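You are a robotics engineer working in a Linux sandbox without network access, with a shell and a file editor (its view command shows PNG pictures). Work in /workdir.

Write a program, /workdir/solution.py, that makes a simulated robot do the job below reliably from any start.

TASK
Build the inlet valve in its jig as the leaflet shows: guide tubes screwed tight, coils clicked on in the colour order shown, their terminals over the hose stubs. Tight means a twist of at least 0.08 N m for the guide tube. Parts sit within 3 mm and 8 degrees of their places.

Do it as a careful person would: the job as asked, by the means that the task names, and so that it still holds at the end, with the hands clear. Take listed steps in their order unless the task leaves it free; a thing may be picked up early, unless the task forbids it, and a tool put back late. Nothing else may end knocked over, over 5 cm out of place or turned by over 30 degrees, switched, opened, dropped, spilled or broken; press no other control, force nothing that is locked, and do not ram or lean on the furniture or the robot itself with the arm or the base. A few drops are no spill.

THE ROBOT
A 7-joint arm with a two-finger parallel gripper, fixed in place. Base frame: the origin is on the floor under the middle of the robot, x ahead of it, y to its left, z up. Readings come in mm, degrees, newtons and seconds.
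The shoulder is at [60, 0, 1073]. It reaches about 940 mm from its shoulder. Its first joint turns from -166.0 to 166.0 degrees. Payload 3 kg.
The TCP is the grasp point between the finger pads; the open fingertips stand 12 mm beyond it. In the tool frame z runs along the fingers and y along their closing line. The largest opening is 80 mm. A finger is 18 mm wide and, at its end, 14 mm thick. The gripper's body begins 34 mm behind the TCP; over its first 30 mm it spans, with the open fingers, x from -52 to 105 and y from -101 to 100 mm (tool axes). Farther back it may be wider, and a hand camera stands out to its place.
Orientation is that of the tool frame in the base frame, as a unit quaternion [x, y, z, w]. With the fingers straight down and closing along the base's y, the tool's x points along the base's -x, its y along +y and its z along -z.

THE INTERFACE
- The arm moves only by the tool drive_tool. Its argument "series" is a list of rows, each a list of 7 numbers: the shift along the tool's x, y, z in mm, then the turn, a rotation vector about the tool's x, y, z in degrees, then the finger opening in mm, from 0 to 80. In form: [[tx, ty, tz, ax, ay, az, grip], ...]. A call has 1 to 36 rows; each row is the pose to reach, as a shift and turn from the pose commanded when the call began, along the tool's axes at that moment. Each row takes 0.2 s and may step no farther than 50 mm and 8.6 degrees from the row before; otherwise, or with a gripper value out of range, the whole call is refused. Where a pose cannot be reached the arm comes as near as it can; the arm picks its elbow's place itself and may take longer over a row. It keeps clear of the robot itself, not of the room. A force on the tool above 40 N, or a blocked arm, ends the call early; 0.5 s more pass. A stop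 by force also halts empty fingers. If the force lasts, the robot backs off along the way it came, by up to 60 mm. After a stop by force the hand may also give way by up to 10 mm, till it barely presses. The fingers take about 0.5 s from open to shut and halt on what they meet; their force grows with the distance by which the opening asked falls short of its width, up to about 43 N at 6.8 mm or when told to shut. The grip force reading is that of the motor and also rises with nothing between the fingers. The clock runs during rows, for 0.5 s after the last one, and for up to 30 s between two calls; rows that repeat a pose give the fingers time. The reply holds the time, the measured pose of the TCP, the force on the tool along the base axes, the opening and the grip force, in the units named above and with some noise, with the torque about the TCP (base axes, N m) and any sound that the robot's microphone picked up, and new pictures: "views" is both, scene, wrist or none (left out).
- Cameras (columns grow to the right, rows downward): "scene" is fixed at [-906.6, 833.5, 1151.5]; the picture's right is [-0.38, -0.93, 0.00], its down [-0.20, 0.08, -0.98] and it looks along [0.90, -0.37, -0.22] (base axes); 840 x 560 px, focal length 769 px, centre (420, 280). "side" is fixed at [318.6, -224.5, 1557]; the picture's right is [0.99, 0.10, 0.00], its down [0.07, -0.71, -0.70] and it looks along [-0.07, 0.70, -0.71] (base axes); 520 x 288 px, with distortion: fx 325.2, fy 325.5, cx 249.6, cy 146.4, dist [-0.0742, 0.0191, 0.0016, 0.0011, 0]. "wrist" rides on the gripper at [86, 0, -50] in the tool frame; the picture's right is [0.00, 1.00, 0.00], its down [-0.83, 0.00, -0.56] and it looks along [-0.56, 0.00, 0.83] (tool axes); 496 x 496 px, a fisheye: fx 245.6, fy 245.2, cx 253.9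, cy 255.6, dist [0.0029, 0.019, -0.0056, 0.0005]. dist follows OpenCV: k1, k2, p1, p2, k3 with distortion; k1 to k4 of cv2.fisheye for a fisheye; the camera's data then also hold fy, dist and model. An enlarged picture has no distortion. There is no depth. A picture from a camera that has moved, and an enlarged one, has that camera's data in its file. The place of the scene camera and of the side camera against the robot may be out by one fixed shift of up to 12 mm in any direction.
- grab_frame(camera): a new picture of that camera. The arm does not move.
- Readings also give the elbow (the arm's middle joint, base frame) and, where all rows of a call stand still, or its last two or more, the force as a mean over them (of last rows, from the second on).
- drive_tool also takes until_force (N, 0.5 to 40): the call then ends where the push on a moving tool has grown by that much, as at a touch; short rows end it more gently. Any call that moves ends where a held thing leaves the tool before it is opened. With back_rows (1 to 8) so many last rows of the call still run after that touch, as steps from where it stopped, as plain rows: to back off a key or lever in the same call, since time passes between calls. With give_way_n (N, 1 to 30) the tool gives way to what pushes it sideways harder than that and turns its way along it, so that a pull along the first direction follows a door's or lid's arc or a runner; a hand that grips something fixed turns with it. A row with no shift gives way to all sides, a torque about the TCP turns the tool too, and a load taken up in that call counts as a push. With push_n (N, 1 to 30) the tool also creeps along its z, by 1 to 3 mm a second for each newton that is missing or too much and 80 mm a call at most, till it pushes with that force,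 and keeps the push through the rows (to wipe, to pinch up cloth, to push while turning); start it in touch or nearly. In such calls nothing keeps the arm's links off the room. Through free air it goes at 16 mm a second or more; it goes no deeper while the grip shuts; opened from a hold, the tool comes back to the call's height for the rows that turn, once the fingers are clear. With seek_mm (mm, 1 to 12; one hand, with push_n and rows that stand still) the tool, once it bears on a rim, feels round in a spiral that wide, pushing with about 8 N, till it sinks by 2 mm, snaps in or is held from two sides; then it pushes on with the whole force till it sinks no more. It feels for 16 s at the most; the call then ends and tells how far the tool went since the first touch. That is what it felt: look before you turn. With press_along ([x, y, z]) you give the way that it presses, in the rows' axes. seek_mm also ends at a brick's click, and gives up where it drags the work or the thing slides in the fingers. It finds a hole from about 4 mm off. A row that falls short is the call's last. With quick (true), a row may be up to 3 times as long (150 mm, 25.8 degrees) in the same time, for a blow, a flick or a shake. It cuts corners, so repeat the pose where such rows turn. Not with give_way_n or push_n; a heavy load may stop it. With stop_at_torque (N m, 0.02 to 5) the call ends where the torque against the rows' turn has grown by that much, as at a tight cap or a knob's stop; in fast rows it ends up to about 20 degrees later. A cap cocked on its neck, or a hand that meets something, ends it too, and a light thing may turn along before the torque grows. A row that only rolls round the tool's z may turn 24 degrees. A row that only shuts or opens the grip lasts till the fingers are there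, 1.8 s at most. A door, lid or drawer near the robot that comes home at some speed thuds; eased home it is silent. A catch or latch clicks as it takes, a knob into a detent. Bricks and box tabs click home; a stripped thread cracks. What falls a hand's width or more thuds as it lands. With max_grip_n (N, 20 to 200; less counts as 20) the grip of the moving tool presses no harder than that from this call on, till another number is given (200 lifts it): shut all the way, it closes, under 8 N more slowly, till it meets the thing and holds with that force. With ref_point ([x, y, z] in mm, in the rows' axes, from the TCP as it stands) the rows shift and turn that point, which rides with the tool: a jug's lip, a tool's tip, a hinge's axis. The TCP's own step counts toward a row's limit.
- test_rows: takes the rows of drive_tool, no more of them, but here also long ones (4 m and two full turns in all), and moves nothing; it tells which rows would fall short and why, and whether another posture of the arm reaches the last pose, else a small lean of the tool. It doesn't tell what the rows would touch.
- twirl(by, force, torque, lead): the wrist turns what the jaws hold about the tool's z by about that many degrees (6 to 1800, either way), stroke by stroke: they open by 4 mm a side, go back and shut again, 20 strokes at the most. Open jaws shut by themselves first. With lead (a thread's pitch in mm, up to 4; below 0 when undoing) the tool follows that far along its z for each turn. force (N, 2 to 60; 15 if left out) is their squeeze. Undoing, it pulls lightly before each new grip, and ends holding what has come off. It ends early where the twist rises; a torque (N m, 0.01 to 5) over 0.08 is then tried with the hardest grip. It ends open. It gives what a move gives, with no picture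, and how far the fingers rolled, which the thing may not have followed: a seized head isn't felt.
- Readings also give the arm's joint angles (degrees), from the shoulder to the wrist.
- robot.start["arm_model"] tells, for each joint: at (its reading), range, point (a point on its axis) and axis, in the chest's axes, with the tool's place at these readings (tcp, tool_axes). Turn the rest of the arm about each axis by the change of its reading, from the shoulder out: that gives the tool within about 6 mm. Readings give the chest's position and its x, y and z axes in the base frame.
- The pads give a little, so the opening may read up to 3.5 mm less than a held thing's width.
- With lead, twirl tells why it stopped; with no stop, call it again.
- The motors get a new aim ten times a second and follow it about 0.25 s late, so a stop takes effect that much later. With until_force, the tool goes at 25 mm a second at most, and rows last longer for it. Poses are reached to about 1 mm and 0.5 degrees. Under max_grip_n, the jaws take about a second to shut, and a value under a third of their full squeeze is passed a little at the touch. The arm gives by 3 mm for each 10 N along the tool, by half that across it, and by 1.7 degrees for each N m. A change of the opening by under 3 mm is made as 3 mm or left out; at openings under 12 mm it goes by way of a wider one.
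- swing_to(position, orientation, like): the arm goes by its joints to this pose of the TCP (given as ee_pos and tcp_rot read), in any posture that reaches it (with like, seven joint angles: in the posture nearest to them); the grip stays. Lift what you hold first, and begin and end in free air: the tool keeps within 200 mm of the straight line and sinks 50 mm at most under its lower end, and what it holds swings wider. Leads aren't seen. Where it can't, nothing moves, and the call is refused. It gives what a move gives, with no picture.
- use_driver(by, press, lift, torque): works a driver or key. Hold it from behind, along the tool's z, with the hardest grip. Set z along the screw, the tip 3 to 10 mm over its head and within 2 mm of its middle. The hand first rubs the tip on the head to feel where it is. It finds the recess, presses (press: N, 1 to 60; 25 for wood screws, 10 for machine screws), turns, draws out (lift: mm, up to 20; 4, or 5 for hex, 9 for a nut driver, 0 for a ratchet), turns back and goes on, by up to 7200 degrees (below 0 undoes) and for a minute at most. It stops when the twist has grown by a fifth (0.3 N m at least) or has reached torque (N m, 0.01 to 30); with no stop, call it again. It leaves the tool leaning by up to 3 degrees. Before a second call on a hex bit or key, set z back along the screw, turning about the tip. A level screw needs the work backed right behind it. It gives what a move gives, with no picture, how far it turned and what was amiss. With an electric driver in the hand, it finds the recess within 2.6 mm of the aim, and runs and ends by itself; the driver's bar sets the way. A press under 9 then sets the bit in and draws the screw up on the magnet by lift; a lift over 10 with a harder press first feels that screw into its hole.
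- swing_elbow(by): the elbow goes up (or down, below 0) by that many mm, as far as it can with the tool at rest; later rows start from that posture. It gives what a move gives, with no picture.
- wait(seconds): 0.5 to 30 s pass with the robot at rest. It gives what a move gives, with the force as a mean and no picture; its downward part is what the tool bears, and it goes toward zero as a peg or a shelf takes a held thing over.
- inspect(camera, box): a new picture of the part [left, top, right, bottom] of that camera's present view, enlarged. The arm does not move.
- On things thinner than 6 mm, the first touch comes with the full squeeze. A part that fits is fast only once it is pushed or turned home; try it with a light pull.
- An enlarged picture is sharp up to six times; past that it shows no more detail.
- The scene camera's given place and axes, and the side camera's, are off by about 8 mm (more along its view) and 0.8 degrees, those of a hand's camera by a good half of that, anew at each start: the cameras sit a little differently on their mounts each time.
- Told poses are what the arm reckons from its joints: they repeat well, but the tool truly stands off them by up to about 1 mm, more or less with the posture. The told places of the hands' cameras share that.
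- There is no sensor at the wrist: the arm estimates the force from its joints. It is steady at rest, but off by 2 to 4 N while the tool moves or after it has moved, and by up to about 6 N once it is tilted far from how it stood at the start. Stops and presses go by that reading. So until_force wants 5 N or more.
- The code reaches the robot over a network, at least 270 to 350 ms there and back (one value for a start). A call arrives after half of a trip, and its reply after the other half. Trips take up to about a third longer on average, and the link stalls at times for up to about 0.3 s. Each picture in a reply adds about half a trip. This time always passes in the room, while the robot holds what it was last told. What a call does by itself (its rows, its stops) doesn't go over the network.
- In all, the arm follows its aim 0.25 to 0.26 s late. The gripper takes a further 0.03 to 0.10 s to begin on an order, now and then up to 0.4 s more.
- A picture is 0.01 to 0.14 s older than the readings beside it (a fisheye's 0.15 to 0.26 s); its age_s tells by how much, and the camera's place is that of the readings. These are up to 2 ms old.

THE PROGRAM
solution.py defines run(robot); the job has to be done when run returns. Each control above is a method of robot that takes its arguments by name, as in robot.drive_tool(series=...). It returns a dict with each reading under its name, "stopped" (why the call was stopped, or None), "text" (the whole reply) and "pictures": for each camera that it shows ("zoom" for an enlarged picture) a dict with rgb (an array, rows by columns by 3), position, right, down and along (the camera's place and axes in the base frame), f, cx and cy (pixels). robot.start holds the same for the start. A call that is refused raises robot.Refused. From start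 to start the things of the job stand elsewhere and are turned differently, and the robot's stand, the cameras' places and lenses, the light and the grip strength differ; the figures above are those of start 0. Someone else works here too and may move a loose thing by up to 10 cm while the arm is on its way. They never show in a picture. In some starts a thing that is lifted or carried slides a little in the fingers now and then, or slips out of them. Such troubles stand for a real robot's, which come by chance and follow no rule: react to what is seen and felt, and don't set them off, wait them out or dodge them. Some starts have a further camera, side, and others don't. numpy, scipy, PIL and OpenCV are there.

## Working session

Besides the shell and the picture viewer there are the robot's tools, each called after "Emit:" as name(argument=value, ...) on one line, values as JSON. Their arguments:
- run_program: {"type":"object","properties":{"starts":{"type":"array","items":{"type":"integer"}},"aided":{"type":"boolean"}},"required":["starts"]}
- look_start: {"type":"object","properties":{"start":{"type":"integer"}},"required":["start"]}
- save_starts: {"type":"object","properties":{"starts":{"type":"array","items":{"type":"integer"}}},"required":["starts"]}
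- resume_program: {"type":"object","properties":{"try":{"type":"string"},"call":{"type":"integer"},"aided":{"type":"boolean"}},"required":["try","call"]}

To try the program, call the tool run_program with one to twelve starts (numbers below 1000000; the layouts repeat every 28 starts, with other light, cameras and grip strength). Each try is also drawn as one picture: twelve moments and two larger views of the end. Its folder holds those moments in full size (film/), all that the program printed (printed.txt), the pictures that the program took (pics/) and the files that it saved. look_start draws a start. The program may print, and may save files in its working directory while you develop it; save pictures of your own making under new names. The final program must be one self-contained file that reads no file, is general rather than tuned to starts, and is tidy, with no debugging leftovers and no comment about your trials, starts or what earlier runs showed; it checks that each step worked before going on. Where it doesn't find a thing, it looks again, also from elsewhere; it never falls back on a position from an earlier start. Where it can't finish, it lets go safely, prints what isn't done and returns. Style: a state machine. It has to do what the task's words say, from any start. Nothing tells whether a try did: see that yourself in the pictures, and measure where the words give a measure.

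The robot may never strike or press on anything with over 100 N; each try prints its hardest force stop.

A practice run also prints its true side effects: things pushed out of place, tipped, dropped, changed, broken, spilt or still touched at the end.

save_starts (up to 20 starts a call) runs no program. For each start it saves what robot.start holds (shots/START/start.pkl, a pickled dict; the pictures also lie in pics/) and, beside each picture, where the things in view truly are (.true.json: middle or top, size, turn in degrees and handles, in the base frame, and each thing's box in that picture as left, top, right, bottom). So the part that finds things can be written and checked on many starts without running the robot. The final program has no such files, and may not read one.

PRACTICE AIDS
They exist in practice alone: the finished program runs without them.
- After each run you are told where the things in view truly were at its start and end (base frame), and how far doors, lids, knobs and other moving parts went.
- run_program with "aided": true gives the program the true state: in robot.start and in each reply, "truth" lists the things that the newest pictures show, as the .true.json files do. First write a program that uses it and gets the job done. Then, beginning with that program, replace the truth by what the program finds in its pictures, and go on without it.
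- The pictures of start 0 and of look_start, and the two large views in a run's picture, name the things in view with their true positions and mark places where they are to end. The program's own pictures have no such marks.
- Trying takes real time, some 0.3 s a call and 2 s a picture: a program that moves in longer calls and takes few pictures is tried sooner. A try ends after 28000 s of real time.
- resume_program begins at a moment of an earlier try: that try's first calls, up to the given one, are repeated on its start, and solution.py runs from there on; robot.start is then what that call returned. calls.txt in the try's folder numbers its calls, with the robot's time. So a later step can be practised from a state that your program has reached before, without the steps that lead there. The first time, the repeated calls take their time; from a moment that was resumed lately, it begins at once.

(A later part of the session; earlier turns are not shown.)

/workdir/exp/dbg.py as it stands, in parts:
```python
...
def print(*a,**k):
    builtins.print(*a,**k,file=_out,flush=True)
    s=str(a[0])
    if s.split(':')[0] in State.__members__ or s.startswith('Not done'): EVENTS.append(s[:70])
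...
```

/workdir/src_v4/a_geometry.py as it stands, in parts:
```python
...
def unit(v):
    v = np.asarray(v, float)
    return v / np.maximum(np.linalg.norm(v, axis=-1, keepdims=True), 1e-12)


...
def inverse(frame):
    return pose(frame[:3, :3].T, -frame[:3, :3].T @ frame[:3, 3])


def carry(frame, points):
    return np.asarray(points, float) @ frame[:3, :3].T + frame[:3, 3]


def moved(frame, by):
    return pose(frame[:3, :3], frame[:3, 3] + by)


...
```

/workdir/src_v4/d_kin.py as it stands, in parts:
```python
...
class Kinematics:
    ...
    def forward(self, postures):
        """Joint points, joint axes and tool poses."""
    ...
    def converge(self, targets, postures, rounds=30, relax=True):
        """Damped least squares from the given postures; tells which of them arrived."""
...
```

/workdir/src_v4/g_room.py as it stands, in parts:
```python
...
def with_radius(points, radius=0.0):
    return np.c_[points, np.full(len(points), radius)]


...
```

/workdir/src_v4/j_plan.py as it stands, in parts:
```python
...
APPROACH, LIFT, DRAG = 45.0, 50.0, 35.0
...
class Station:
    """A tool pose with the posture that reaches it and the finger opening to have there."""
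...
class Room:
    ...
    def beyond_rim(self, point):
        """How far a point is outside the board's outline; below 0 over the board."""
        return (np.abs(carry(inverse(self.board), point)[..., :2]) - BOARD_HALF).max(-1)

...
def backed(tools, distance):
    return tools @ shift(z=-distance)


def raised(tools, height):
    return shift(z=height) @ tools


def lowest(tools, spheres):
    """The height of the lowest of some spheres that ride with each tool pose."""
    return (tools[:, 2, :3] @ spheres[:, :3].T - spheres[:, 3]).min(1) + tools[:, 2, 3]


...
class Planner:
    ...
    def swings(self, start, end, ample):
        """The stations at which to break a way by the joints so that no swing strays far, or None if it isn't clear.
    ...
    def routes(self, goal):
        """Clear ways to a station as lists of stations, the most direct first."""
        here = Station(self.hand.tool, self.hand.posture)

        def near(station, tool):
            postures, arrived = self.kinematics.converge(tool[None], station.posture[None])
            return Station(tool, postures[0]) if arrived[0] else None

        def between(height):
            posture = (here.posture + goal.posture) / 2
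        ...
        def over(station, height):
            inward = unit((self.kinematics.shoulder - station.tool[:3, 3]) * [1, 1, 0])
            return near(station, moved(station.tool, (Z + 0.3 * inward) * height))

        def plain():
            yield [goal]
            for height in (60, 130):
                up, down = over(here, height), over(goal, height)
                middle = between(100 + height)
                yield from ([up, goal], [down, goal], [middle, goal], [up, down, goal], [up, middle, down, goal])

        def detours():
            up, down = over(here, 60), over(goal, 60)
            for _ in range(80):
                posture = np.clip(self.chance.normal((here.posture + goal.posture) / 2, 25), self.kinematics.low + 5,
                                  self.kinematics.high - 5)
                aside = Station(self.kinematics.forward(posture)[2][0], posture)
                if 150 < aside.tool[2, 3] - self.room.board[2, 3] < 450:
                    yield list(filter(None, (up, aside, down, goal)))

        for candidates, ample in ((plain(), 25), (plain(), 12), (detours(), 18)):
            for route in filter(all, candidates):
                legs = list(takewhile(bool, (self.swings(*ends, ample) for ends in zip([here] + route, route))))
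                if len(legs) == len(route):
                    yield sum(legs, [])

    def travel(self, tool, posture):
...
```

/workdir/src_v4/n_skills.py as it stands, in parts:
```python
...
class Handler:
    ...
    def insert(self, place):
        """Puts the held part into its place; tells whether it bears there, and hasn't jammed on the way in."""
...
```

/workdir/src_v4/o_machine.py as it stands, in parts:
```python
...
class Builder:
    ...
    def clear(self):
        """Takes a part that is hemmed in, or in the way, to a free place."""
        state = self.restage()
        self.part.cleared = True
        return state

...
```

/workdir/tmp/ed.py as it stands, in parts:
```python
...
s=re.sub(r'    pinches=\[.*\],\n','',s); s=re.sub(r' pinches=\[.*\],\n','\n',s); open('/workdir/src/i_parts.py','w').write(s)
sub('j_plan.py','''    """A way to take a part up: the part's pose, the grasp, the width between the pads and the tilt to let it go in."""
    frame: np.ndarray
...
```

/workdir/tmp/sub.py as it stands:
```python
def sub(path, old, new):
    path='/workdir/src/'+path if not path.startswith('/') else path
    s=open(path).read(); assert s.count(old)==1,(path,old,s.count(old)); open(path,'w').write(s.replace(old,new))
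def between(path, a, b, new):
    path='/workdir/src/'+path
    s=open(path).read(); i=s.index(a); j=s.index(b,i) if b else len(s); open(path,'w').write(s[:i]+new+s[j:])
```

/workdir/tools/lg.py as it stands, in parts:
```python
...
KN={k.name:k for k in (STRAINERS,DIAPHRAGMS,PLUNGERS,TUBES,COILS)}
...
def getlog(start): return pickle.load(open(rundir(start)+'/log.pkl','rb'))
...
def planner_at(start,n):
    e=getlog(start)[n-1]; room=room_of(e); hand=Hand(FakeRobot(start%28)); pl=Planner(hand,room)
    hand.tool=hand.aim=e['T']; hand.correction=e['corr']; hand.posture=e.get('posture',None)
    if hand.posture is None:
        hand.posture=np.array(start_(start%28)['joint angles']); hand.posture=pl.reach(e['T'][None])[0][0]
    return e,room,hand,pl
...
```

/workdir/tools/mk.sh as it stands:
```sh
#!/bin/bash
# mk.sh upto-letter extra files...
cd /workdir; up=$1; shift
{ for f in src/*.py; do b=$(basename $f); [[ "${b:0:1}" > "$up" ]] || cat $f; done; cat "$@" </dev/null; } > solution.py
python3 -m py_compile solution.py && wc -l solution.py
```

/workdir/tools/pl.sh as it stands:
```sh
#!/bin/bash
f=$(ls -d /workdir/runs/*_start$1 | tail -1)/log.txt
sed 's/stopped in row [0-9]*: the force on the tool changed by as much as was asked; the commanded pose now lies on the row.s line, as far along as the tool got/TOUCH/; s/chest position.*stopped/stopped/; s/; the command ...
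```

View /workdir/runs/033_start137/film.png

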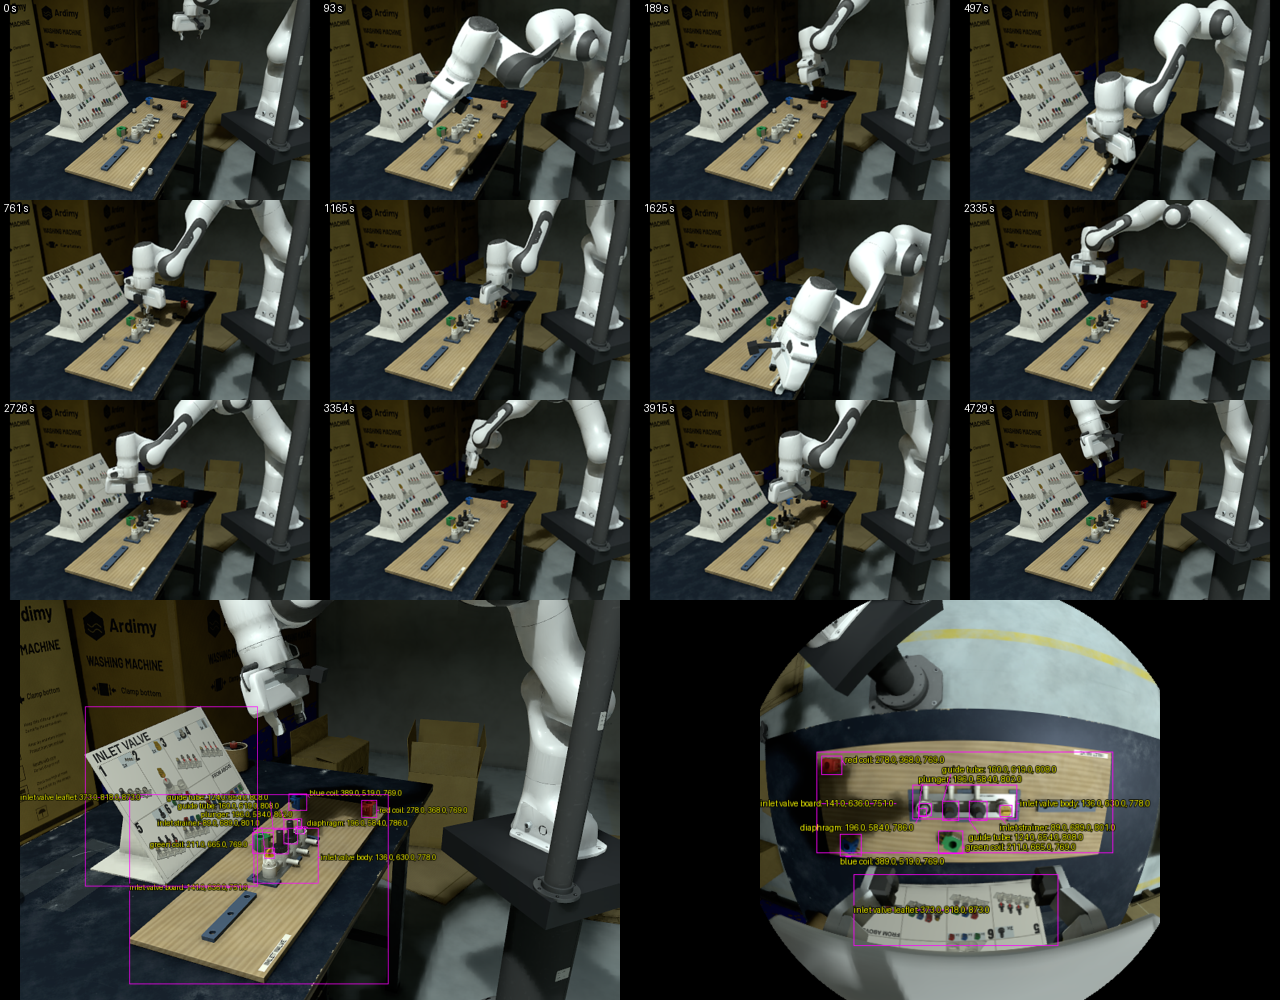

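```bash
cd /workdir; export OMP_NUM_THREADS=1 OPENBLAS_NUM_THREADS=1; cat tools/dev.py | head -60; cat > tmp/r1.py <<'EOF'
import sys; sys.path.insert(0,'/workdir/tools')
from lg import *
import time
def cases(start):
    L=getlog(start)
    for n in range(1,len(L)):
        a,b=L[n-1],L[n]
        if not a['held'] and b['held'] and 'approach' in a['tag']:
            g=b
            if b['tag'].startswith('INSERT') and n+1<len(L) and L[n+1]['held']: g=L[n+1]
            yield n,a,g
R=[]
for start in map(int,sys.argv[1:]):
    for n,a,g in cases(start):
        e,room,hand,pl=planner_at(start,n+1)
        kind=KN[g['held'][0]]; held=g['held'][1]
        T=raised(backed(a['T'],-APPROACH),LIFT); q,ok=hand.kinematics.converge(T[None],a['posture'][None],12,relax=False)
        hand.tool=hand.aim=T; hand.posture=q[0]; hand.opening=g['opening']; pl.load=with_radius(carry(held,kind.shape.hull[::2]))
        t=time.time(); route=next(pl.routes(Station(g['T'],g['posture'])),None); t=time.time()-t
        if route is None: print(start,n,'none'); continue
        qs=[hand.posture]+[s.posture for s in route]
        P=np.concatenate([np.linspace(p,r,30) for p,r in zip(qs,qs[1:])]); tools=hand.kinematics.forward(P)[2]
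        mid=carry(inverse(room.board),(tools@held)[:,:3,3]+(tools@held)[:,:3,:3]@kind.shape.middle); h=lowest(tools,pl.load)-room.board[2,3]
        risk=np.exp(-np.maximum(mid[:,1]+230,0)/(0.5*np.maximum(h,1)))
        ds=np.linalg.norm(np.diff(mid,axis=0),axis=1); R.append((risk[1:]@ds/100,h.max(),mid[:,1].min(),len(route),t,ds.sum()))
        if R[-1][0]>0.15: print(start,n,g['tag'][:7],kind.name,'from',mid[0].round(),'to',mid[-1].round(),'risk %.2f hmax %.0f ymin %.0f legs %d t %.1f len %.0f'%R[-1],flush=True)
R=np.array(R); print(len(R),'mean',R.mean(0).round(3),'hmax pct',np.percentile(R[:,1],[50,75,90,97]).round(),'risk pct',np.percentile(R[:,0],[50,75,90,97]).round(3))
EOF
tools/mk.sh z >/dev/null; (python3 tmp/r1.py 137 147 128 112 124 188 > tmp/o1.txt 2>&1 &) ; python3 tmp/r1.py 142 166 167 153 160 131 2>&1; sleep 8; cat tmp/o1.txt
```

```text
import sys,glob,pickle,json,time
def load(upto='z'):
    g={'__name__':'sol'}
    import types; m=types.ModuleType('sol'); sys.modules['sol']=m; g=m.__dict__
    for f in sorted(glob.glob('/workdir/src/*.py')):
        if f.split('/')[-1][0]<=upto: exec(compile(open(f).read(),f,'exec'),g)
    return {k:v for k,v in g.items() if not k.startswith('__')}
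import numpy as np
np.set_printoptions(precision=2,suppress=True,linewidth=170)
def truth(i):
    th={}
    for f in glob.glob(f'/workdir/shots/{i%28}/pics/*.true.json'):
        for t in json.load(open(f))['things']: th[(t['name'],tuple(t['centre']))]=t
    return list(th.values())
def start(i): return pickle.load(open(f'/workdir/shots/{i}/start.pkl','rb'))
def montage(ims,cols,size,out='/workdir/tmp/a.png',labels=None):
    from PIL import Image, ImageDraw
    h=int(size*max(im.shape[0]/im.shape[1] for im in ims))
    rows=(len(ims)+cols-1)//cols; M=Image.new('RGB',(cols*size,rows*h))
    for j,a in enumerate(ims):
        im=Image.fromarray(a); s=size/im.size[0]; im=im.resize((size,int(im.size[1]*s)),Image.LANCZOS)
        if labels: ImageDraw.Draw(im).text((3,3),str(labels[j]),fill='yellow')
        M.paste(im,((j%cols)*size,(j//cols)*h))
    M.save(out)
def overlay(view,items,up=2,gam=0.7):
    import cv2; g=sys.modules['sol']
    im=cv2.resize((255*(view.rgb/255.)**gam).astype(np.uint8),None,fx=up,fy=up,interpolation=cv2.INTER_CUBIC)
    for k,(shape,frame) in enumerate(items):
        p,t,w=g.visible_edges(shape,frame,view)
        for u in view.project(g.carry(frame,p)): cv2.circle(im,tuple(int(v) for v in np.round((u*up-0.5)*16)),int(16*min(1.5,max(1,up*.7))),[(255,0,255),(0,255,255),(255,255,0)][k%3],-1,cv2.LINE_AA,4)
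    return im
def mkview(e,corr):
    import cv2; g=sys.modules['sol']
    v=g.View(dict(rgb=cv2.imdecode(e['rgb'],1),right=e['told'][:3,0],down=e['told'][:3,1],along=e['told'][:3,2],position=e['told'][:3,3],f=e['f'],cx=e['c'][0],cy=e['c'][1]),corr)
    v.blockers=[(g.finger_blockers(e['opening']),e['T'])]; return v
class FakeRobot:
    class Refused(Exception): pass
    def __init__(s,i): s.start=start(i)
def true_board(i):
    g=sys.modules['sol']; th=truth(i)
    b=[t for t in th if t['name']=='inlet valve board']
    if b: return g.shift(b[0]['centre'][0],b[0]['centre'][1],754)@g.spin(b[0]['yaw'])
    b=[t for t in th if t['name']=='inlet valve body'][0]
    return g.shift(b['centre'][0],b['centre'][1],754)@g.spin(b['yaw'])@g.shift(0,9)
166 75 INSERT: diaphragm from [ -36. -148.   46.] to [-25.  -0.  61.] risk 0.16 hmax 96 ymin -164 legs 2 t 0.1 len 234
166 163 RESTAGE coil from [ 293. -158.   52.] to [200.  70.  65.] risk 0.20 hmax 96 ymin -175 legs 2 t 0.1 len 335
167 101 INSERT: plunger from [ 117. -127.   64.] to [24.  1. 75.] risk 0.16 hmax 110 ymin -141 legs 2 t 0.1 len 247
167 124 RESTAGE guide tube from [  40. -114.   63.] to [  40. -109.   76.] risk 2.17 hmax 110 ymin -270 legs 5 t 0.2 len 514
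167 148 RESTAGE guide tube from [ 264. -173.   49.] to [  -0. -108.   76.] risk 0.46 hmax 96 ymin -191 legs 2 t 0.1 len 359
153 87 INSERT: diaphragm from [ -25. -148.   45.] to [74.  1. 61.] risk 0.16 hmax 96 ymin -164 legs 2 t 0.1 len 258
160 109 RESTAGE plunger from [   3. -144.   41.] to [  -1. -107.   62.] risk 0.31 hmax 137 ymin -161 legs 2 t 0.2 len 267
160 121 RESTAGE guide tube from [  96. -111.   62.] to [ -40. -107.   76.] risk 0.31 hmax 110 ymin -205 legs 2 t 0.1 len 354
160 151 RESTAGE guide tube from [ 148. -159.   49.] to [ -41. -108.   76.] risk 0.27 hmax 96 ymin -177 legs 2 t 0.1 len 271
131 123 RESTAGE guide tube from [60. 63. 62.] to [  -1. -109.   76.] risk 0.20 hmax 131 ymin -139 legs 7 t 0.4 len 406
131 135 RESTAGE guide tube from [ 108. -106.   62.] to [  -0. -108.   76.] risk 0.23 hmax 128 ymin -163 legs 2 t 0.2 len 360
107 mean [  0.09 117.38 -70.48   2.04   0.09 277.7 ] hmax pct [110. 126. 159. 160.] risk pct [0.05 0.1  0.15 0.3 ]
137 125 RESTAGE guide tube from [ 149. -110.   63.] to [ 121. -108.   76.] risk 0.30 hmax 127 ymin -170 legs 2 t 0.2 len 364
147 123 RESTAGE guide tube from [ 121. -108.   63.] to [  -1. -107.   76.] risk 0.23 hmax 129 ymin -164 legs 2 t 0.2 len 376
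147 186 RESTAGE coil from [ 293. -168.   53.] to [ 278. -108.   71.] risk 0.47 hmax 96 ymin -211 legs 2 t 0.0 len 231
128 125 RESTAGE guide tube from [103.  57.  63.] to [ -78. -107.   76.] risk 0.19 hmax 127 ymin -131 legs 4 t 0.3 len 428
128 137 RESTAGE guide tube from [311.  37.  62.] to [ -79. -108.   76.] risk 0.26 hmax 129 ymin -125 legs 4 t 0.3 len 564
128 170 RESTAGE coil from [199. 105.  72.] to [-120. -108.   65.] risk 0.17 hmax 123 ymin -121 legs 4 t 0.3 len 533
112 115 RESTAGE guide tube from [225. -65.  63.] to [ -80. -109.   76.] risk 0.21 hmax 128 ymin -157 legs 2 t 0.3 len 465
188 123 RESTAGE plunger from [   1. -144.   41.] to [ -40. -107.   63.] risk 0.30 hmax 137 ymin -158 legs 2 t 0.1 len 266
188 135 RESTAGE guide tube from [  95. -111.   62.] to [ -39. -108.   76.] risk 0.31 hmax 110 ymin -204 legs 2 t 0.1 len 352
188 163 RESTAGE guide tube from [ 146. -160.   48.] to [ -39. -107.   76.] risk 0.27 hmax 96 ymin -178 legs 2 t 0.1 len 269
108 mean [  0.07 114.84 -68.92   2.     0.09 278.43] hmax pct [111. 127. 159. 160.] risk pct [0.04 0.09 0.14 0.29]
```

```bash
cd /workdir; export OMP_NUM_THREADS=1 OPENBLAS_NUM_THREADS=1; python3 - <<'EOF'
import sys; sys.path.insert(0,'tmp')
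from sub import *
sub('j_plan.py','''        """Clear ways to a station as lists of stations, the most direct first."""''','''        """Clear ways to a station as lists of stations: the most direct first or, with a load, the safest for it."""''')
sub('j_plan.py','''            inward = unit((self.kinematics.shoulder - station.tool[:3, 3]) * [1, 1, 0])
            return near(station, moved(station.tool, (Z + 0.3 * inward) * height))
''','''            home = self.room.board[:3, 3] if len(self.load) else self.kinematics.shoulder
            return near(station, moved(station.tool, (Z + 0.3 * unit((home - station.tool[:3, 3]) * [1, 1, 0])) * height))
''')
sub('j_plan.py','''            for height in (60, 130):
                up, down''','''            for height in (20, 40, 60, 130) if len(self.load) else (60, 130):
                up, down''')
sub('j_plan.py','''        for candidates, ample in ((plain(), 25), (plain(), 12), (detours(), 18)):
            for route in filter(all, candidates):
                legs = list(takewhile(bool, (self.swings(*ends, ample) for ends in zip([here] + route, route))))
                if len(legs) == len(route):
                    yield sum(legs, [])
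''','''        def clear(candidates, ample):
            for route in filter(all, candidates):
                legs = list(takewhile(bool, (self.swings(*ends, ample) for ends in zip([here] + route, route))))
                if len(legs) == len(route):
                    yield sum(legs, [])

        for ways in (clear(plain(), 25), clear(plain(), 12), clear(detours(), 18)):
            yield from sorted(ways, key=lambda way: self.exposure([here] + way)) if len(self.load) else ways

    def exposure(self, route):
        """How easily the load could bounce off the table if it fell on the way: more so from high up and near the rim."""
        postures = np.concatenate([np.linspace(a.posture, b.posture, 12) for a, b in zip(route, route[1:])])
        tools = self.kinematics.forward(postures)[2]
        way, fall = tools[:, :3, 3], np.maximum(lowest(tools, self.load) - self.room.board[2, 3], 10)
        danger = np.exp(2 * np.minimum(self.room.beyond_rim(way) - 100, 0) / fall)
        return danger[1:] @ np.linalg.norm(np.diff(way, axis=0), axis=1)
''')
EOF
(python3 tmp/r1.py 137 147 128 112 124 188 > tmp/o1.txt 2>&1 &) ; python3 tmp/r1.py 142 166 167 153 160 131 2>&1; sleep 12; cat tmp/o1.txt
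```

```text
167 148 RESTAGE guide tube from [ 264. -173.   49.] to [  -0. -108.   76.] risk 0.21 hmax 88 ymin -177 legs 2 t 1.1 len 344
107 mean [  0.02  95.23 -63.12   2.24   0.77 241.5 ] hmax pct [ 96. 109. 120. 141.] risk pct [0.01 0.02 0.07 0.1 ]
128 137 RESTAGE guide tube from [311.  37.  62.] to [ -79. -108.   76.] risk 0.19 hmax 129 ymin -108 legs 4 t 1.2 len 548
108 mean [  0.02  93.43 -63.94   2.37   0.78 244.49] hmax pct [ 97. 107. 120. 131.] risk pct [0.01 0.02 0.06 0.12]
```

```bash
cd /workdir; python3 - <<'EOF'
import sys; sys.path.insert(0,'tmp')
from sub import *
sub('j_plan.py','''            home = self.room.board[:3, 3] if len(self.load) else self.kinematics.shoulder
            return near(station, moved(station.tool, (Z + 0.3 * unit((home - station.tool[:3, 3]) * [1, 1, 0])) * height))
''','''            middle = self.room.board[:3, 3] if len(self.load) else self.kinematics.shoulder
            inward = unit((middle - station.tool[:3, 3]) * [1, 1, 0])
            return near(station, moved(station.tool, (Z + 0.3 * inward) * height))
''')
sub('j_plan.py','''"""How easily the load could bounce off the table if it fell on the way: more so from high up and near the rim."""''','''"""How easily the load could bounce off the table if it fell: more so from high up and near the edge."""''')
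EOF
awk 'length>120{print FILENAME":"FNR": "length}' src/*.py; tools/mk.sh z exp/dbg.py
```

```text
2762 solution.py
```

Emit:
run_program(starts=[165,113,115,116,118,119], aided=true)

```text
start 165: the program ran to its end; ended at 1945 s after 937 calls; force stops 0; side effects: none; picture: runs/034_start165/film.png
truly, at the start (base frame, mm): diaphragm middle [320.0, 619.0, 764.0], turned -139.0 degrees; plunger middle [69.0, 750.0, 768.0], turned -39.0 degrees; diaphragm middle [43.0, 534.0, 755.0], turned -115.0 degrees; plunger middle [122.0, 810.0, 768.0], turned 19.0 degrees; diaphragm middle [-136.0, 708.0, 750.0], turned 12.0 degrees; plunger middle [13.0, 634.0, 768.0], turned 142.0 degrees; inlet strainer middle [52.0, 595.0, 767.0], turned 164.0 degrees; guide tube middle [310.0, 503.0, 767.0], turned -3.0 degrees; red coil middle [278.0, 368.0, 769.0], turned -144.0 degrees; guide tube middle [170.0, 453.0, 767.0], turned -113.0 degrees; blue coil middle [389.0, 519.0, 769.0], turned -161.0 degrees; guide tube middle [344.0, 323.0, 758.0], turned -18.0 degrees; green coil middle [137.0, 728.0, 769.0], turned 17.0 degrees
truly, at the end (base frame, mm): diaphragm middle [124.0, 654.0, 786.0], turned -144.0 degrees; diaphragm middle [194.0, 583.0, 786.0], turned 6.0 degrees; diaphragm middle [159.0, 618.0, 786.0], turned -27.0 degrees; inlet strainer middle [89.0, 689.0, 801.0], turned -43.0 degrees; guide tube middle [159.0, 618.0, 808.0], turned -113.0 degrees; red coil middle [118.0, 648.0, 816.0], turned -45.0 degrees; guide tube middle [124.0, 654.0, 808.0], turned -114.0 degrees; blue coil middle [154.0, 613.0, 816.0], turned -45.0 degrees; guide tube middle [195.0, 583.0, 808.0], turned -133.0 degrees; green coil middle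 [189.0, 578.0, 816.0], turned -45.0 degrees; inlet valve body middle [135.0, 630.0, 778.0], turned -45.0 degrees; inlet valve board middle [141.0, 636.0, 751.0], turned -45.0 degrees; inlet valve leaflet middle [373.0, 818.0, 873.0], turned -42.0 degrees
truly, parts that move: orange gun brake knob turns from 0 (shut) to 180 (open) degrees: 0 at the start, 0 to 0 on the way, 0 at the end; orange gun hub turns from 0 (shut) to 360 (open) degrees: -0 at the start, -0 to -0 on the way, -0 at the end
real 1218 cpu 197 MB 507 pics 219 feels 1 not done 0 [] 0 ['slid', 'slid', 'slid', "GRASP: the coil isn't where it was", 'slid'] 6

start 113: the program ran to its end; ended at 1975 s after 932 calls; force stops 2, the hardest at 40 N; side effects: none; picture: runs/034_start113/film.png
truly, at the start (base frame, mm): diaphragm middle [130.0, 427.0, 764.0], turned -120.0 degrees; plunger middle [122.0, 530.0, 768.0], turned 61.0 degrees; diaphragm middle [85.0, 444.0, 764.0], turned -173.0 degrees; plunger middle [39.0, 763.0, 754.0], turned 160.0 degrees; diaphragm middle [320.0, 494.0, 764.0], turned 141.0 degrees; plunger middle [175.0, 690.0, 768.0], turned 14.0 degrees; inlet strainer middle [61.0, 513.0, 767.0], turned 123.0 degrees; guide tube middle [452.0, 158.0, 760.0], turned -56.0 degrees; red coil middle [420.0, 301.0, 769.0], turned 28.0 degrees; guide tube middle [464.0, 235.0, 767.0], turned 26.0 degrees; blue coil middle [326.0, 139.0, 756.0], turned -77.0 degrees; guide tube middle [389.0, 250.0, 767.0], turned 23.0 degrees; green coil middle [588.0, 331.0, 761.0], turned 94.0 degrees; inlet valve body middle [241.0, 453.0, 778.0], turned -45.0 degrees; inlet valve board middle [247.0, 460.0, 751.0], turned -45.0 degrees; inlet valve leaflet middle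 [341.0, 735.0, 873.0], turned -49.0 degrees
truly, at the end (base frame, mm): diaphragm middle [264.0, 442.0, 786.0], turned -126.0 degrees; diaphragm middle [300.0, 407.0, 786.0], turned 172.0 degrees; diaphragm middle [230.0, 477.0, 786.0], turned 156.0 degrees; inlet strainer middle [194.0, 512.0, 801.0], turned 135.0 degrees; guide tube middle [300.0, 407.0, 808.0], turned 15.0 degrees; red coil middle [224.0, 472.0, 816.0], turned -45.0 degrees; guide tube middle [265.0, 442.0, 808.0], turned -41.0 degrees; blue coil middle [259.0, 437.0, 816.0], turned -45.0 degrees; guide tube middle [229.0, 477.0, 808.0], turned -179.0 degrees; green coil middle [295.0, 401.0, 816.0], turned -45.0 degrees; inlet valve body middle [241.0, 453.0, 778.0], turned -45.0 degrees; inlet valve board middle [248.0, 460.0, 751.0], turned -45.0 degrees; inlet valve leaflet middle [341.0, 735.0, 873.0], turned -49.0 degrees
truly, parts that move: orange gun brake knob turns from 0 (shut) to 180 (open) degrees: 0 at the start, 0 to 0 on the way, 0 at the end; orange gun hub turns from 0 (shut) to 360 (open) degrees: -0 at the start, -0 to -0 on the way, -0 at the end
real 1195 cpu 203 MB 512 pics 212 feels 1 not done 0 [] 0 ['slid', "VERIFY: the green coil on seat 3 doesn't sit right"] 2

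start 115: the program ran to its end; ended at 1919 s after 904 calls; force stops 0; side effects: none; picture: runs/034_start115/film.png
truly, at the start (base frame, mm): diaphragm middle [427.0, 624.0, 764.0], turned -116.0 degrees; plunger middle [557.0, 455.0, 768.0], turned -109.0 degrees; diaphragm middle [374.0, 535.0, 763.0], turned -145.0 degrees; plunger middle [356.0, 421.0, 745.0], turned -87.0 degrees; diaphragm middle [397.0, 359.0, 764.0], turned 51.0 degrees; plunger middle [488.0, 657.0, 754.0], turned -177.0 degrees; inlet strainer middle [547.0, 638.0, 767.0], turned 54.0 degrees; guide tube middle [618.0, 206.0, 766.0], turned 15.0 degrees; red coil middle [547.0, 144.0, 769.0], turned 48.0 degrees; guide tube middle [586.0, -62.0, 759.0], turned -105.0 degrees; blue coil middle [493.0, 57.0, 769.0], turned 0.0 degrees; guide tube middle [517.0, -2.0, 767.0], turned -139.0 degrees; green coil middle [598.0, 291.0, 769.0], turned 47.0 degrees; inlet valve body middle [491.0, 300.0, 778.0], turned -90.0 degrees; inlet valve board middle [500.0, 300.0, 751.0], turned -90.0 degrees
truly, at the end (base frame, mm): diaphragm middle [501.0, 225.0, 786.0], turned -107.0 degrees; plunger middle [500.0, 325.0, 802.0], turned -88.0 degrees; diaphragm middle [501.0, 275.0, 786.0], turned 163.0 degrees; plunger middle [501.0, 275.0, 802.0], turned 90.0 degrees; diaphragm middle [500.0, 325.0, 786.0], turned 37.0 degrees; inlet strainer middle [500.0, 374.0, 801.0], turned -89.0 degrees; guide tube middle [500.0, 225.0, 808.0], turned -80.0 degrees; red coil middle [493.0, 324.0, 816.0], turned -89.0 degrees; guide tube middle [500.0, 275.0, 808.0], turned -43.0 degrees; blue coil middle [493.0, 274.0, 816.0], turned -90.0 degrees; guide tube middle [500.0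, 325.0, 808.0], turned 28.0 degrees; green coil middle [493.0, 224.0, 816.0], turned -90.0 degrees; inlet valve body middle [491.0, 299.0, 778.0], turned -90.0 degrees; inlet valve board middle [500.0, 300.0, 751.0], turned -90.0 degrees; inlet valve leaflet middle [771.0, 401.0, 873.0], turned -92.0 degrees
truly, parts that move: orange gun brake knob turns from 0 (shut) to 180 (open) degrees: 0 at the start, 0 to 0 on the way, 0 at the end; orange gun hub turns from 0 (shut) to 360 (open) degrees: -0 at the start, -0 to -0 on the way, -0 at the end
real 1186 cpu 184 MB 533 pics 201 feels 3 not done 0 [] 0 ['slid'] 1

start 116: the program ran to its end; ended at 2045 s after 950 calls; force stops 0; side effects: none; picture: runs/034_start116/film.png
truly, at the start (base frame, mm): diaphragm middle [224.0, 476.0, 750.0], turned -41.0 degrees; plunger middle [199.0, 516.0, 745.0], turned -38.0 degrees; diaphragm middle [69.0, 692.0, 764.0], turned 65.0 degrees; plunger middle [55.0, 808.0, 768.0], turned -15.0 degrees; diaphragm middle [120.0, 681.0, 764.0], turned -67.0 degrees; plunger middle [348.0, 727.0, 768.0], turned -55.0 degrees; inlet strainer middle [362.0, 662.0, 767.0], turned 46.0 degrees; guide tube middle [401.0, 616.0, 767.0], turned 52.0 degrees; red coil middle [308.0, 507.0, 769.0], turned -140.0 degrees; guide tube middle [431.0, 505.0, 767.0], turned -68.0 degrees; blue coil middle [449.0, 324.0, 769.0], turned 45.0 degrees; guide tube middle [592.0, 483.0, 767.0], turned 123.0 degrees; green coil middle [179.0, 568.0, 769.0], turned 20.0 degrees; inlet valve body middle [312.0, 595.0, 778.0], turned -45.0 degrees; inlet valve board middle [318.0, 601.0, 751.0], turned -45.0 degrees
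truly, at the end (base frame, mm): diaphragm middle [371.0, 548.0, 786.0], turned 63.0 degrees; diaphragm middle [336.0, 583.0, 786.0], turned 23.0 degrees; plunger middle [371.0, 548.0, 802.0], turned -61.0 degrees; diaphragm middle [301.0, 618.0, 786.0], turned -84.0 degrees; plunger middle [301.0, 619.0, 802.0], turned -42.0 degrees; inlet strainer middle [265.0, 654.0, 801.0], turned 135.0 degrees; guide tube middle [300.0, 618.0, 808.0], turned 174.0 degrees; red coil middle [295.0, 613.0, 816.0], turned -45.0 degrees; guide tube middle [336.0, 583.0, 808.0], turned -178.0 degrees; blue coil middle [330.0, 578.0, 816.0], turned -45.0 degrees; guide tube middle [371.0, 548.0, 808.0], turned 10.0 degrees; green coil middle [366.0, 542.0, 816.0], turned -45.0 degrees; inlet valve body middle [312.0, 595.0, 778.0], turned -45.0 degrees; inlet valve board middle [318.0, 601.0, 751.0], turned -45.0 degrees; inlet valve leaflet middle [512.0, 809.0, 873.0], turned -55.0 degrees
truly, parts that move: orange gun brake knob turns from 0 (shut) to 180 (open) degrees: 0 at the start, 0 to 0 on the way, 0 at the end
real 1250 cpu 203 MB 531 pics 217 feels 0 not done 0 [] 0 [] 0

start 118: the program ran to its end; ended at 1822 s after 874 calls; force stops 0; side effects: none; picture: runs/034_start118/film.png
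truly, at the start (base frame, mm): diaphragm middle [551.0, 443.0, 764.0], turned -118.0 degrees; plunger middle [477.0, 522.0, 768.0], turned 142.0 degrees; diaphragm middle [490.0, 395.0, 764.0], turned 136.0 degrees; plunger middle [485.0, 557.0, 768.0], turned 92.0 degrees; diaphragm middle [509.0, 628.0, 764.0], turned -40.0 degrees; plunger middle [558.0, 669.0, 754.0], turned 90.0 degrees; inlet strainer middle [546.0, 560.0, 767.0], turned -42.0 degrees; guide tube middle [520.0, 238.0, 767.0], turned 34.0 degrees; red coil middle [670.0, 50.0, 769.0], turned 18.0 degrees; guide tube middle [676.0, 208.0, 767.0], turned 178.0 degrees; blue coil middle [488.0, -28.0, 769.0], turned 1.0 degrees; guide tube middle [510.0, 83.0, 767.0], turned 66.0 degrees; green coil middle [707.0, 127.0, 769.0], turned 126.0 degrees; inlet valve body middle [591.0, 300.0, 778.0], turned -90.0 degrees; inlet valve board middle [600.0, 300.0, 751.0], turned -90.0 degrees
truly, at the end (base frame, mm): diaphragm middle [600.0, 276.0, 786.0], turned -139.0 degrees; plunger middle [600.0, 325.0, 802.0], turned 114.0 degrees; diaphragm middle [600.0, 326.0, 786.0], turned 123.0 degrees; plunger middle [600.0, 275.0, 802.0], turned 76.0 degrees; diaphragm middle [600.0, 225.0, 786.0], turned -23.0 degrees; plunger middle [600.0, 225.0, 802.0], turned 33.0 degrees; inlet strainer middle [600.0, 375.0, 801.0], turned -90.0 degrees; guide tube middle [600.0, 225.0, 808.0], turned 137.0 degrees; red coil middle [592.0, 325.0, 816.0], turned -90.0 degrees; guide tube middle [600.0, 325.0, 808.0], turned 149.0 degrees; blue coil middle [592.0, 275.0, 816.0], turned -90.0 degrees; guide tube middle [600.0, 275.0, 808.0], turned -42.0 degrees; green coil middle [592.0, 225.0, 816.0], turned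 -90.0 degrees; inlet valve body middle [591.0, 300.0, 778.0], turned -90.0 degrees; inlet valve board middle [600.0, 300.0, 751.0], turned -90.0 degrees; inlet valve leaflet middle [903.0, 272.0, 873.0], turned -74.0 degrees
truly, parts that move: orange gun brake knob turns from 0 (shut) to 180 (open) degrees: 0 at the start, 0 to 0 on the way, 0 at the end; orange gun hub turns from 0 (shut) to 360 (open) degrees: -0 at the start, -0 to -0 on the way, -0 at the end
real 1144 cpu 170 MB 495 pics 203 feels 3 not done 0 [] 0 ["GRASP: the fingers didn't close on the strainer as they should", 'slid'] 2

start 119: the program ran to its end; ended at 1931 s after 944 calls; force stops 0; side effects: none; picture: runs/034_start119/film.png
truly, at the start (base frame, mm): diaphragm middle [86.0, 599.0, 764.0], turned -105.0 degrees; plunger middle [33.0, 747.0, 768.0], turned 59.0 degrees; diaphragm middle [397.0, 560.0, 764.0], turned -48.0 degrees; plunger middle [334.0, 626.0, 768.0], turned 7.0 degrees; diaphragm middle [317.0, 682.0, 764.0], turned 58.0 degrees; plunger middle [128.0, 559.0, 768.0], turned -48.0 degrees; inlet strainer middle [260.0, 676.0, 767.0], turned -107.0 degrees; guide tube middle [271.0, 374.0, 761.0], turned -117.0 degrees; red coil middle [406.0, 347.0, 769.0], turned 91.0 degrees; guide tube middle [609.0, 382.0, 759.0], turned -48.0 degrees; blue coil middle [370.0, 241.0, 756.0], turned -50.0 degrees; guide tube middle [562.0, 478.0, 761.0], turned 52.0 degrees; green coil middle [458.0, 524.0, 769.0], turned 148.0 degrees; inlet valve body middle [277.0, 559.0, 778.0], turned -45.0 degrees; inlet valve board middle [283.0, 566.0, 751.0], turned -45.0 degrees
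truly, at the end (base frame, mm): diaphragm middle [336.0, 513.0, 786.0], turned -137.0 degrees; plunger middle [336.0, 513.0, 802.0], turned 78.0 degrees; diaphragm middle [265.0, 584.0, 786.0], turned -34.0 degrees; diaphragm middle [301.0, 548.0, 786.0], turned 26.0 degrees; inlet strainer middle [230.0, 619.0, 801.0], turned -45.0 degrees; guide tube middle [265.0, 583.0, 808.0], turned -41.0 degrees; red coil middle [260.0, 578.0, 816.0], turned -45.0 degrees; guide tube middle [336.0, 513.0, 808.0], turned -25.0 degrees; blue coil middle [295.0, 543.0, 816.0], turned -45.0 degrees; guide tube middle [300.0, 548.0, 808.0], turned -38.0 degrees; green coil middle [330.0, 507.0, 816.0], turned -45.0 degrees; inlet valve body middle [276.0, 559.0, 778.0], turned -45.0 degrees; inlet valve board middle [283.0, 566.0, 751.0], turned -45.0 degrees; inlet valve leaflet middle [431.0, 825.0, 873.0], turned -39.0 degrees
truly, parts that move: orange gun brake knob turns from 0 (shut) to 180 (open) degrees: 0 at the start, 0 to 0 on the way, 0 at the end
real 1228 cpu 205 MB 475 pics 207 feels 2 not done 0 [] 0 ['slid'] 1
```

```bash
cd /workdir; echo == 113; W=170 tools/pl.sh 113 | grep -B12 -A14 "doesn't sit"; W=220 tools/pl.sh 113 | grep -B4 -A3 -E "40 N|above"; echo == 124; W=170 tools/pl.sh 124 | grep -B9 -A14 "doesn't sit"; echo == 118;  W=170 tools/pl.sh 118 | grep -B5 -A8 "didn't close"
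```

```text
== 113
   locate green coil [320.3 104.3  15.5] -> True [319.8 104.   15.5] tilt 0 sup [0.58, 0.61] #187
[1757] GRASP coil [319.8 104.   15.5] tilt 0 lean 0 w 33 open 47 (real 1044)
   refit 2 [-0.11  0.08 -0.41] 0.4 [0.69 0.6 ] #189
   body [-0.03  0.12 -0.23] 0.01 0.53 2 #191
   in hand -0.5 -0.0 sup 0.7 open 32.0 #192
      [1807] stop: TOUCH | heard None F [0.  1.5 1.3] at [74.7  0.1 80.2] open 32.0 {}
   FEEL from [74.7  0.1 80.2]
      [1817] stop: stopped in row 3: it sank and bears again, or is held from two sides | heard None F [ 2.8  1.5 -0.7] at [74.7 -3.6 81.1] open 32.0 {}
   FEEL to [74.7 -3.6 81.1]
   inserted [ 0.07 -2.97  6.43] F [2.8, 1.5, -0.7]
   body [-0.56 -0.06  0.06] 0.0 0.56 2 #194
   misfit [1.5 1.1] [-0.33  0.23  1.42] [ 0.6 -0.4 -0.8] 2 sup 0.62 credit 0.62
VERIFY: the green coil on seat 3 doesn't sit right
[1831] RECOVER  (real 1096)
[1839] RECHECK  (real 1097)
   body [ 0.27 -0.2  -0.25] 0.03 0.52 2 #196
   misfit [1.7 1.6] [-0.07 -0.12  1.65] [-0.6 -0.4 -1.5] 2 sup 0.62 credit 0.62
[1846] RESEAT  (real 1110)
   refit 2 [-0.07  0.12  0.43] 0.2 [0.66 0.64] #198
[1873] CLICK  (real 1119)
      [1876] stop: TOUCH | heard snap F [ 0.6 -1.1  2.7] at [74.5 -0.2 75.7] open 32.0 {}
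   pressed 26 [75.3  -0.23 46.78] ['snap']
   body [-0.06  0.1   0.48] -0.01 0.54 2 #200
   misfit [0.4 0.8] [-0.06  0.17  0.41] [ 0.4 -0.3  0.6] 2 sup 0.62 credit 0.62
Done: green coil on seat 3
[1890] INSPECT  (real 1136)
[1890] CHECK_JIG  (real 1136)
   locate  plunger [ 352.8 -116.   -11.1] -> False  tilt 91 sup [0.48, 0.45] #64
   locate  plunger [-214.2  112.1   13.5] -> True [-213.8  112.4   14. ] tilt 0 sup [0.78] #66
[374] GRASP strainer [-169.9  -93.7   13.2] tilt 0 lean 0 w 4 open 18 (real 267)
   refit 2 [-0.25  0.24  0.12] 0.4 [0.84 0.88] #68
      [395] stop: stopped in row 1: the force on the tool passed its limit at 40 N (the readings are from after the stop) | heard None F [ 1.1 -0.4  1.4] at [-170.5  -93.5   28.1] open 3.6 {}
   body [-0.24 -0.15  0.09] -0.09 0.59 2 #70
   in hand -0.5 -0.0 sup 0.98 open 3.1 #71
      [418] stop: TOUCH | heard None F [0.5 0.4 1. ] at [-75.4   0.   62. ] open 3.1 {}
   inserted [0.24 0.19 0.21] F [0.5, 0.4, 1.0]
[418] PRESS  (real 288)
      [420] stop: TOUCH | heard None F [0.8 0.3 2.1] at [-75.7   0.6  62.1] open 3.1 {}
   pressed 12 [-75.04   0.76  34.11] []
      [421] stop: stopped in row 1: the force on the tool passed its limit at 40 N (the readings are from after the stop) | heard None F [ 1.5  0.2 -0.1] at [-75.9   0.5  62.6] open 11.2 {}
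   body [-0.01  0.53 -0.83] 0.02 0.47 2 #73
   misfit [0.7 1.6] [-0.31 -0.27  0.62] [0.3 0.7 1.3] 2 sup 0.7 credit 0.69
Done: yellow strainer in the inlet
== 124
   body [ 0.03 -0.27  0.06] -0.03 0.54 2 #75
   in hand 0.0 0.0 sup 0.86 open 13.9 #76
      [476] stop: TOUCH | heard None F [ 0.   0.5 -0.2] at [-24.6   0.4  47.7] open 13.9 {}
   inserted [ 0.18 -0.33  1.18] F [0.0, 0.5, -0.2]
[476] PRESS  (real 299)
      [478] stop: TOUCH | heard None F [-1.  -0.5  1.1] at [-24.6   0.4  47.7] open 13.9 {}
   pressed 12 [-24.82  -0.33  24.18] []
   body [ 0.   -0.21 -0.14] -0.03 0.57 2 #78
   misfit [2.5 6. ] [-0.71  2.14  0.97] [ 5.3  2.8 -3.4] 2 sup 0.42 credit 0.39
VERIFY: the diaphragm on seat 1 doesn't sit right
[492] RECOVER  (real 308)
[497] RECHECK  (real 309)
   body [ 0.18 -0.16  0.76] -0.13 0.53 2 #80
   misfit [0.6 1. ] [-0.09  0.58  0.04] [-0.6 -0.8  3.1] 2 sup 0.53 credit 0.53
Done: diaphragm on seat 1
[505] GRASP diaphragm [-326.3  -25.3    9.5] tilt 0 lean 0 w 15 open 29 (real 313)
   refit 2 [-0.06 -0.24 -0.23] 0.0 [0.68 0.75] #82
   body [-0.1   0.26 -0.42] 0.12 0.49 2 #84
   in hand 0.5 0.0 sup 0.84 open 13.7 #85
      [550] stop: TOUCH | heard None F [0.  0.3 0.1] at [25.2  0.6 47.4] open 13.7 {}
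   inserted [-0.16 -0.28  0.57] F [0.0, 0.3, 0.1]
[550] PRESS  (real 336)
      [552] stop: TOUCH | heard None F [0.4 0.1 1.1] at [25.2  0.6 47.4] open 13.7 {}
   pressed 12 [24.84 -0.28 23.57] []
== 118
   locate  plunger [-369.1  -42.9   -1.4] -> True [-369.   -43.5    0. ] tilt 0 sup [0.77] #57
   locate  plunger [-221.9 -124.1   12.9] -> True [-221.7 -123.7   14. ] tilt 0 sup [0.72] #59
   locate  plunger [-258.2 -116.3   13.3] -> True [-256.3 -115.5   14. ] tilt 0 sup [0.78] #61
[319] GRASP strainer [-259.6  -54.8   13.2] tilt 0 lean 0 w 4 open 18 (real 229)
   refit 2 [ 0.15 -0.25  0.65] 0.0 [0.82 0.82] #63
GRASP: the fingers didn't close on the strainer as they should
[342] RECOVER  (real 236)
   locate yellow strainer [-259.4  -54.6   13.8] -> False  tilt 0 sup [0.07] #65
[351] SURVEY  (real 246)
   locate  diaphragm [-327.5  -91.7    9.5] -> True [-327.6  -91.9    9.5] tilt 0 sup [0.62] #67
   locate  plunger [-221.7 -123.7   14. ] -> True [-221.2 -123.3   14. ] tilt 0 sup [0.82] #69
   locate  plunger [-256.3 -115.5   14. ] -> True [-256.3 -115.6   14. ] tilt 0 sup [0.81] #71
  sweep 1 [-259.39  -54.64    0.  ] () [('strainer', 'yellow', 1)]
   locate yellow strainer [-199.2  -68.1   12.8] -> True [-199.7  -67.7   13.2] tilt 0 sup [0.64] #76
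```

```bash
cd /workdir; ls; cat tools/mk.sh; wc -l src/* solution.py; grep -n "dbg\|log.pkl\|open(" solution.py | head -20
```

```text
__pycache__
exp
pics
runs
shots
solution.py
src
src_v2
src_v3
src_v4
start0
tmp
tools
#!/bin/bash
# mk.sh upto-letter extra files...
cd /workdir; up=$1; shift
{ for f in src/*.py; do b=$(basename $f); [[ "${b:0:1}" > "$up" ]] || cat $f; done; cat "$@" </dev/null; } > solution.py
python3 -m py_compile solution.py && wc -l solution.py
   100 src/a_geometry.py
    93 src/b_shapes.py
   268 src/c_vision.py
    79 src/d_kin.py
    47 src/e_models.py
   111 src/f_scene.py
   114 src/g_room.py
   135 src/h_hand.py
   235 src/i_parts.py
   416 src/j_plan.py
   240 src/k_sight.py
   159 src/l_eyes.py
    86 src/m_finder.py
   277 src/n_skills.py
   303 src/o_machine.py
  2762 solution.py
  5425 total
2669:LOG=[]; CTX={'state':'','b':None}; _out=open('log.txt','w'); EVENTS=[]
2760:        pickle.dump(LOG,open('log.pkl','wb'))
```

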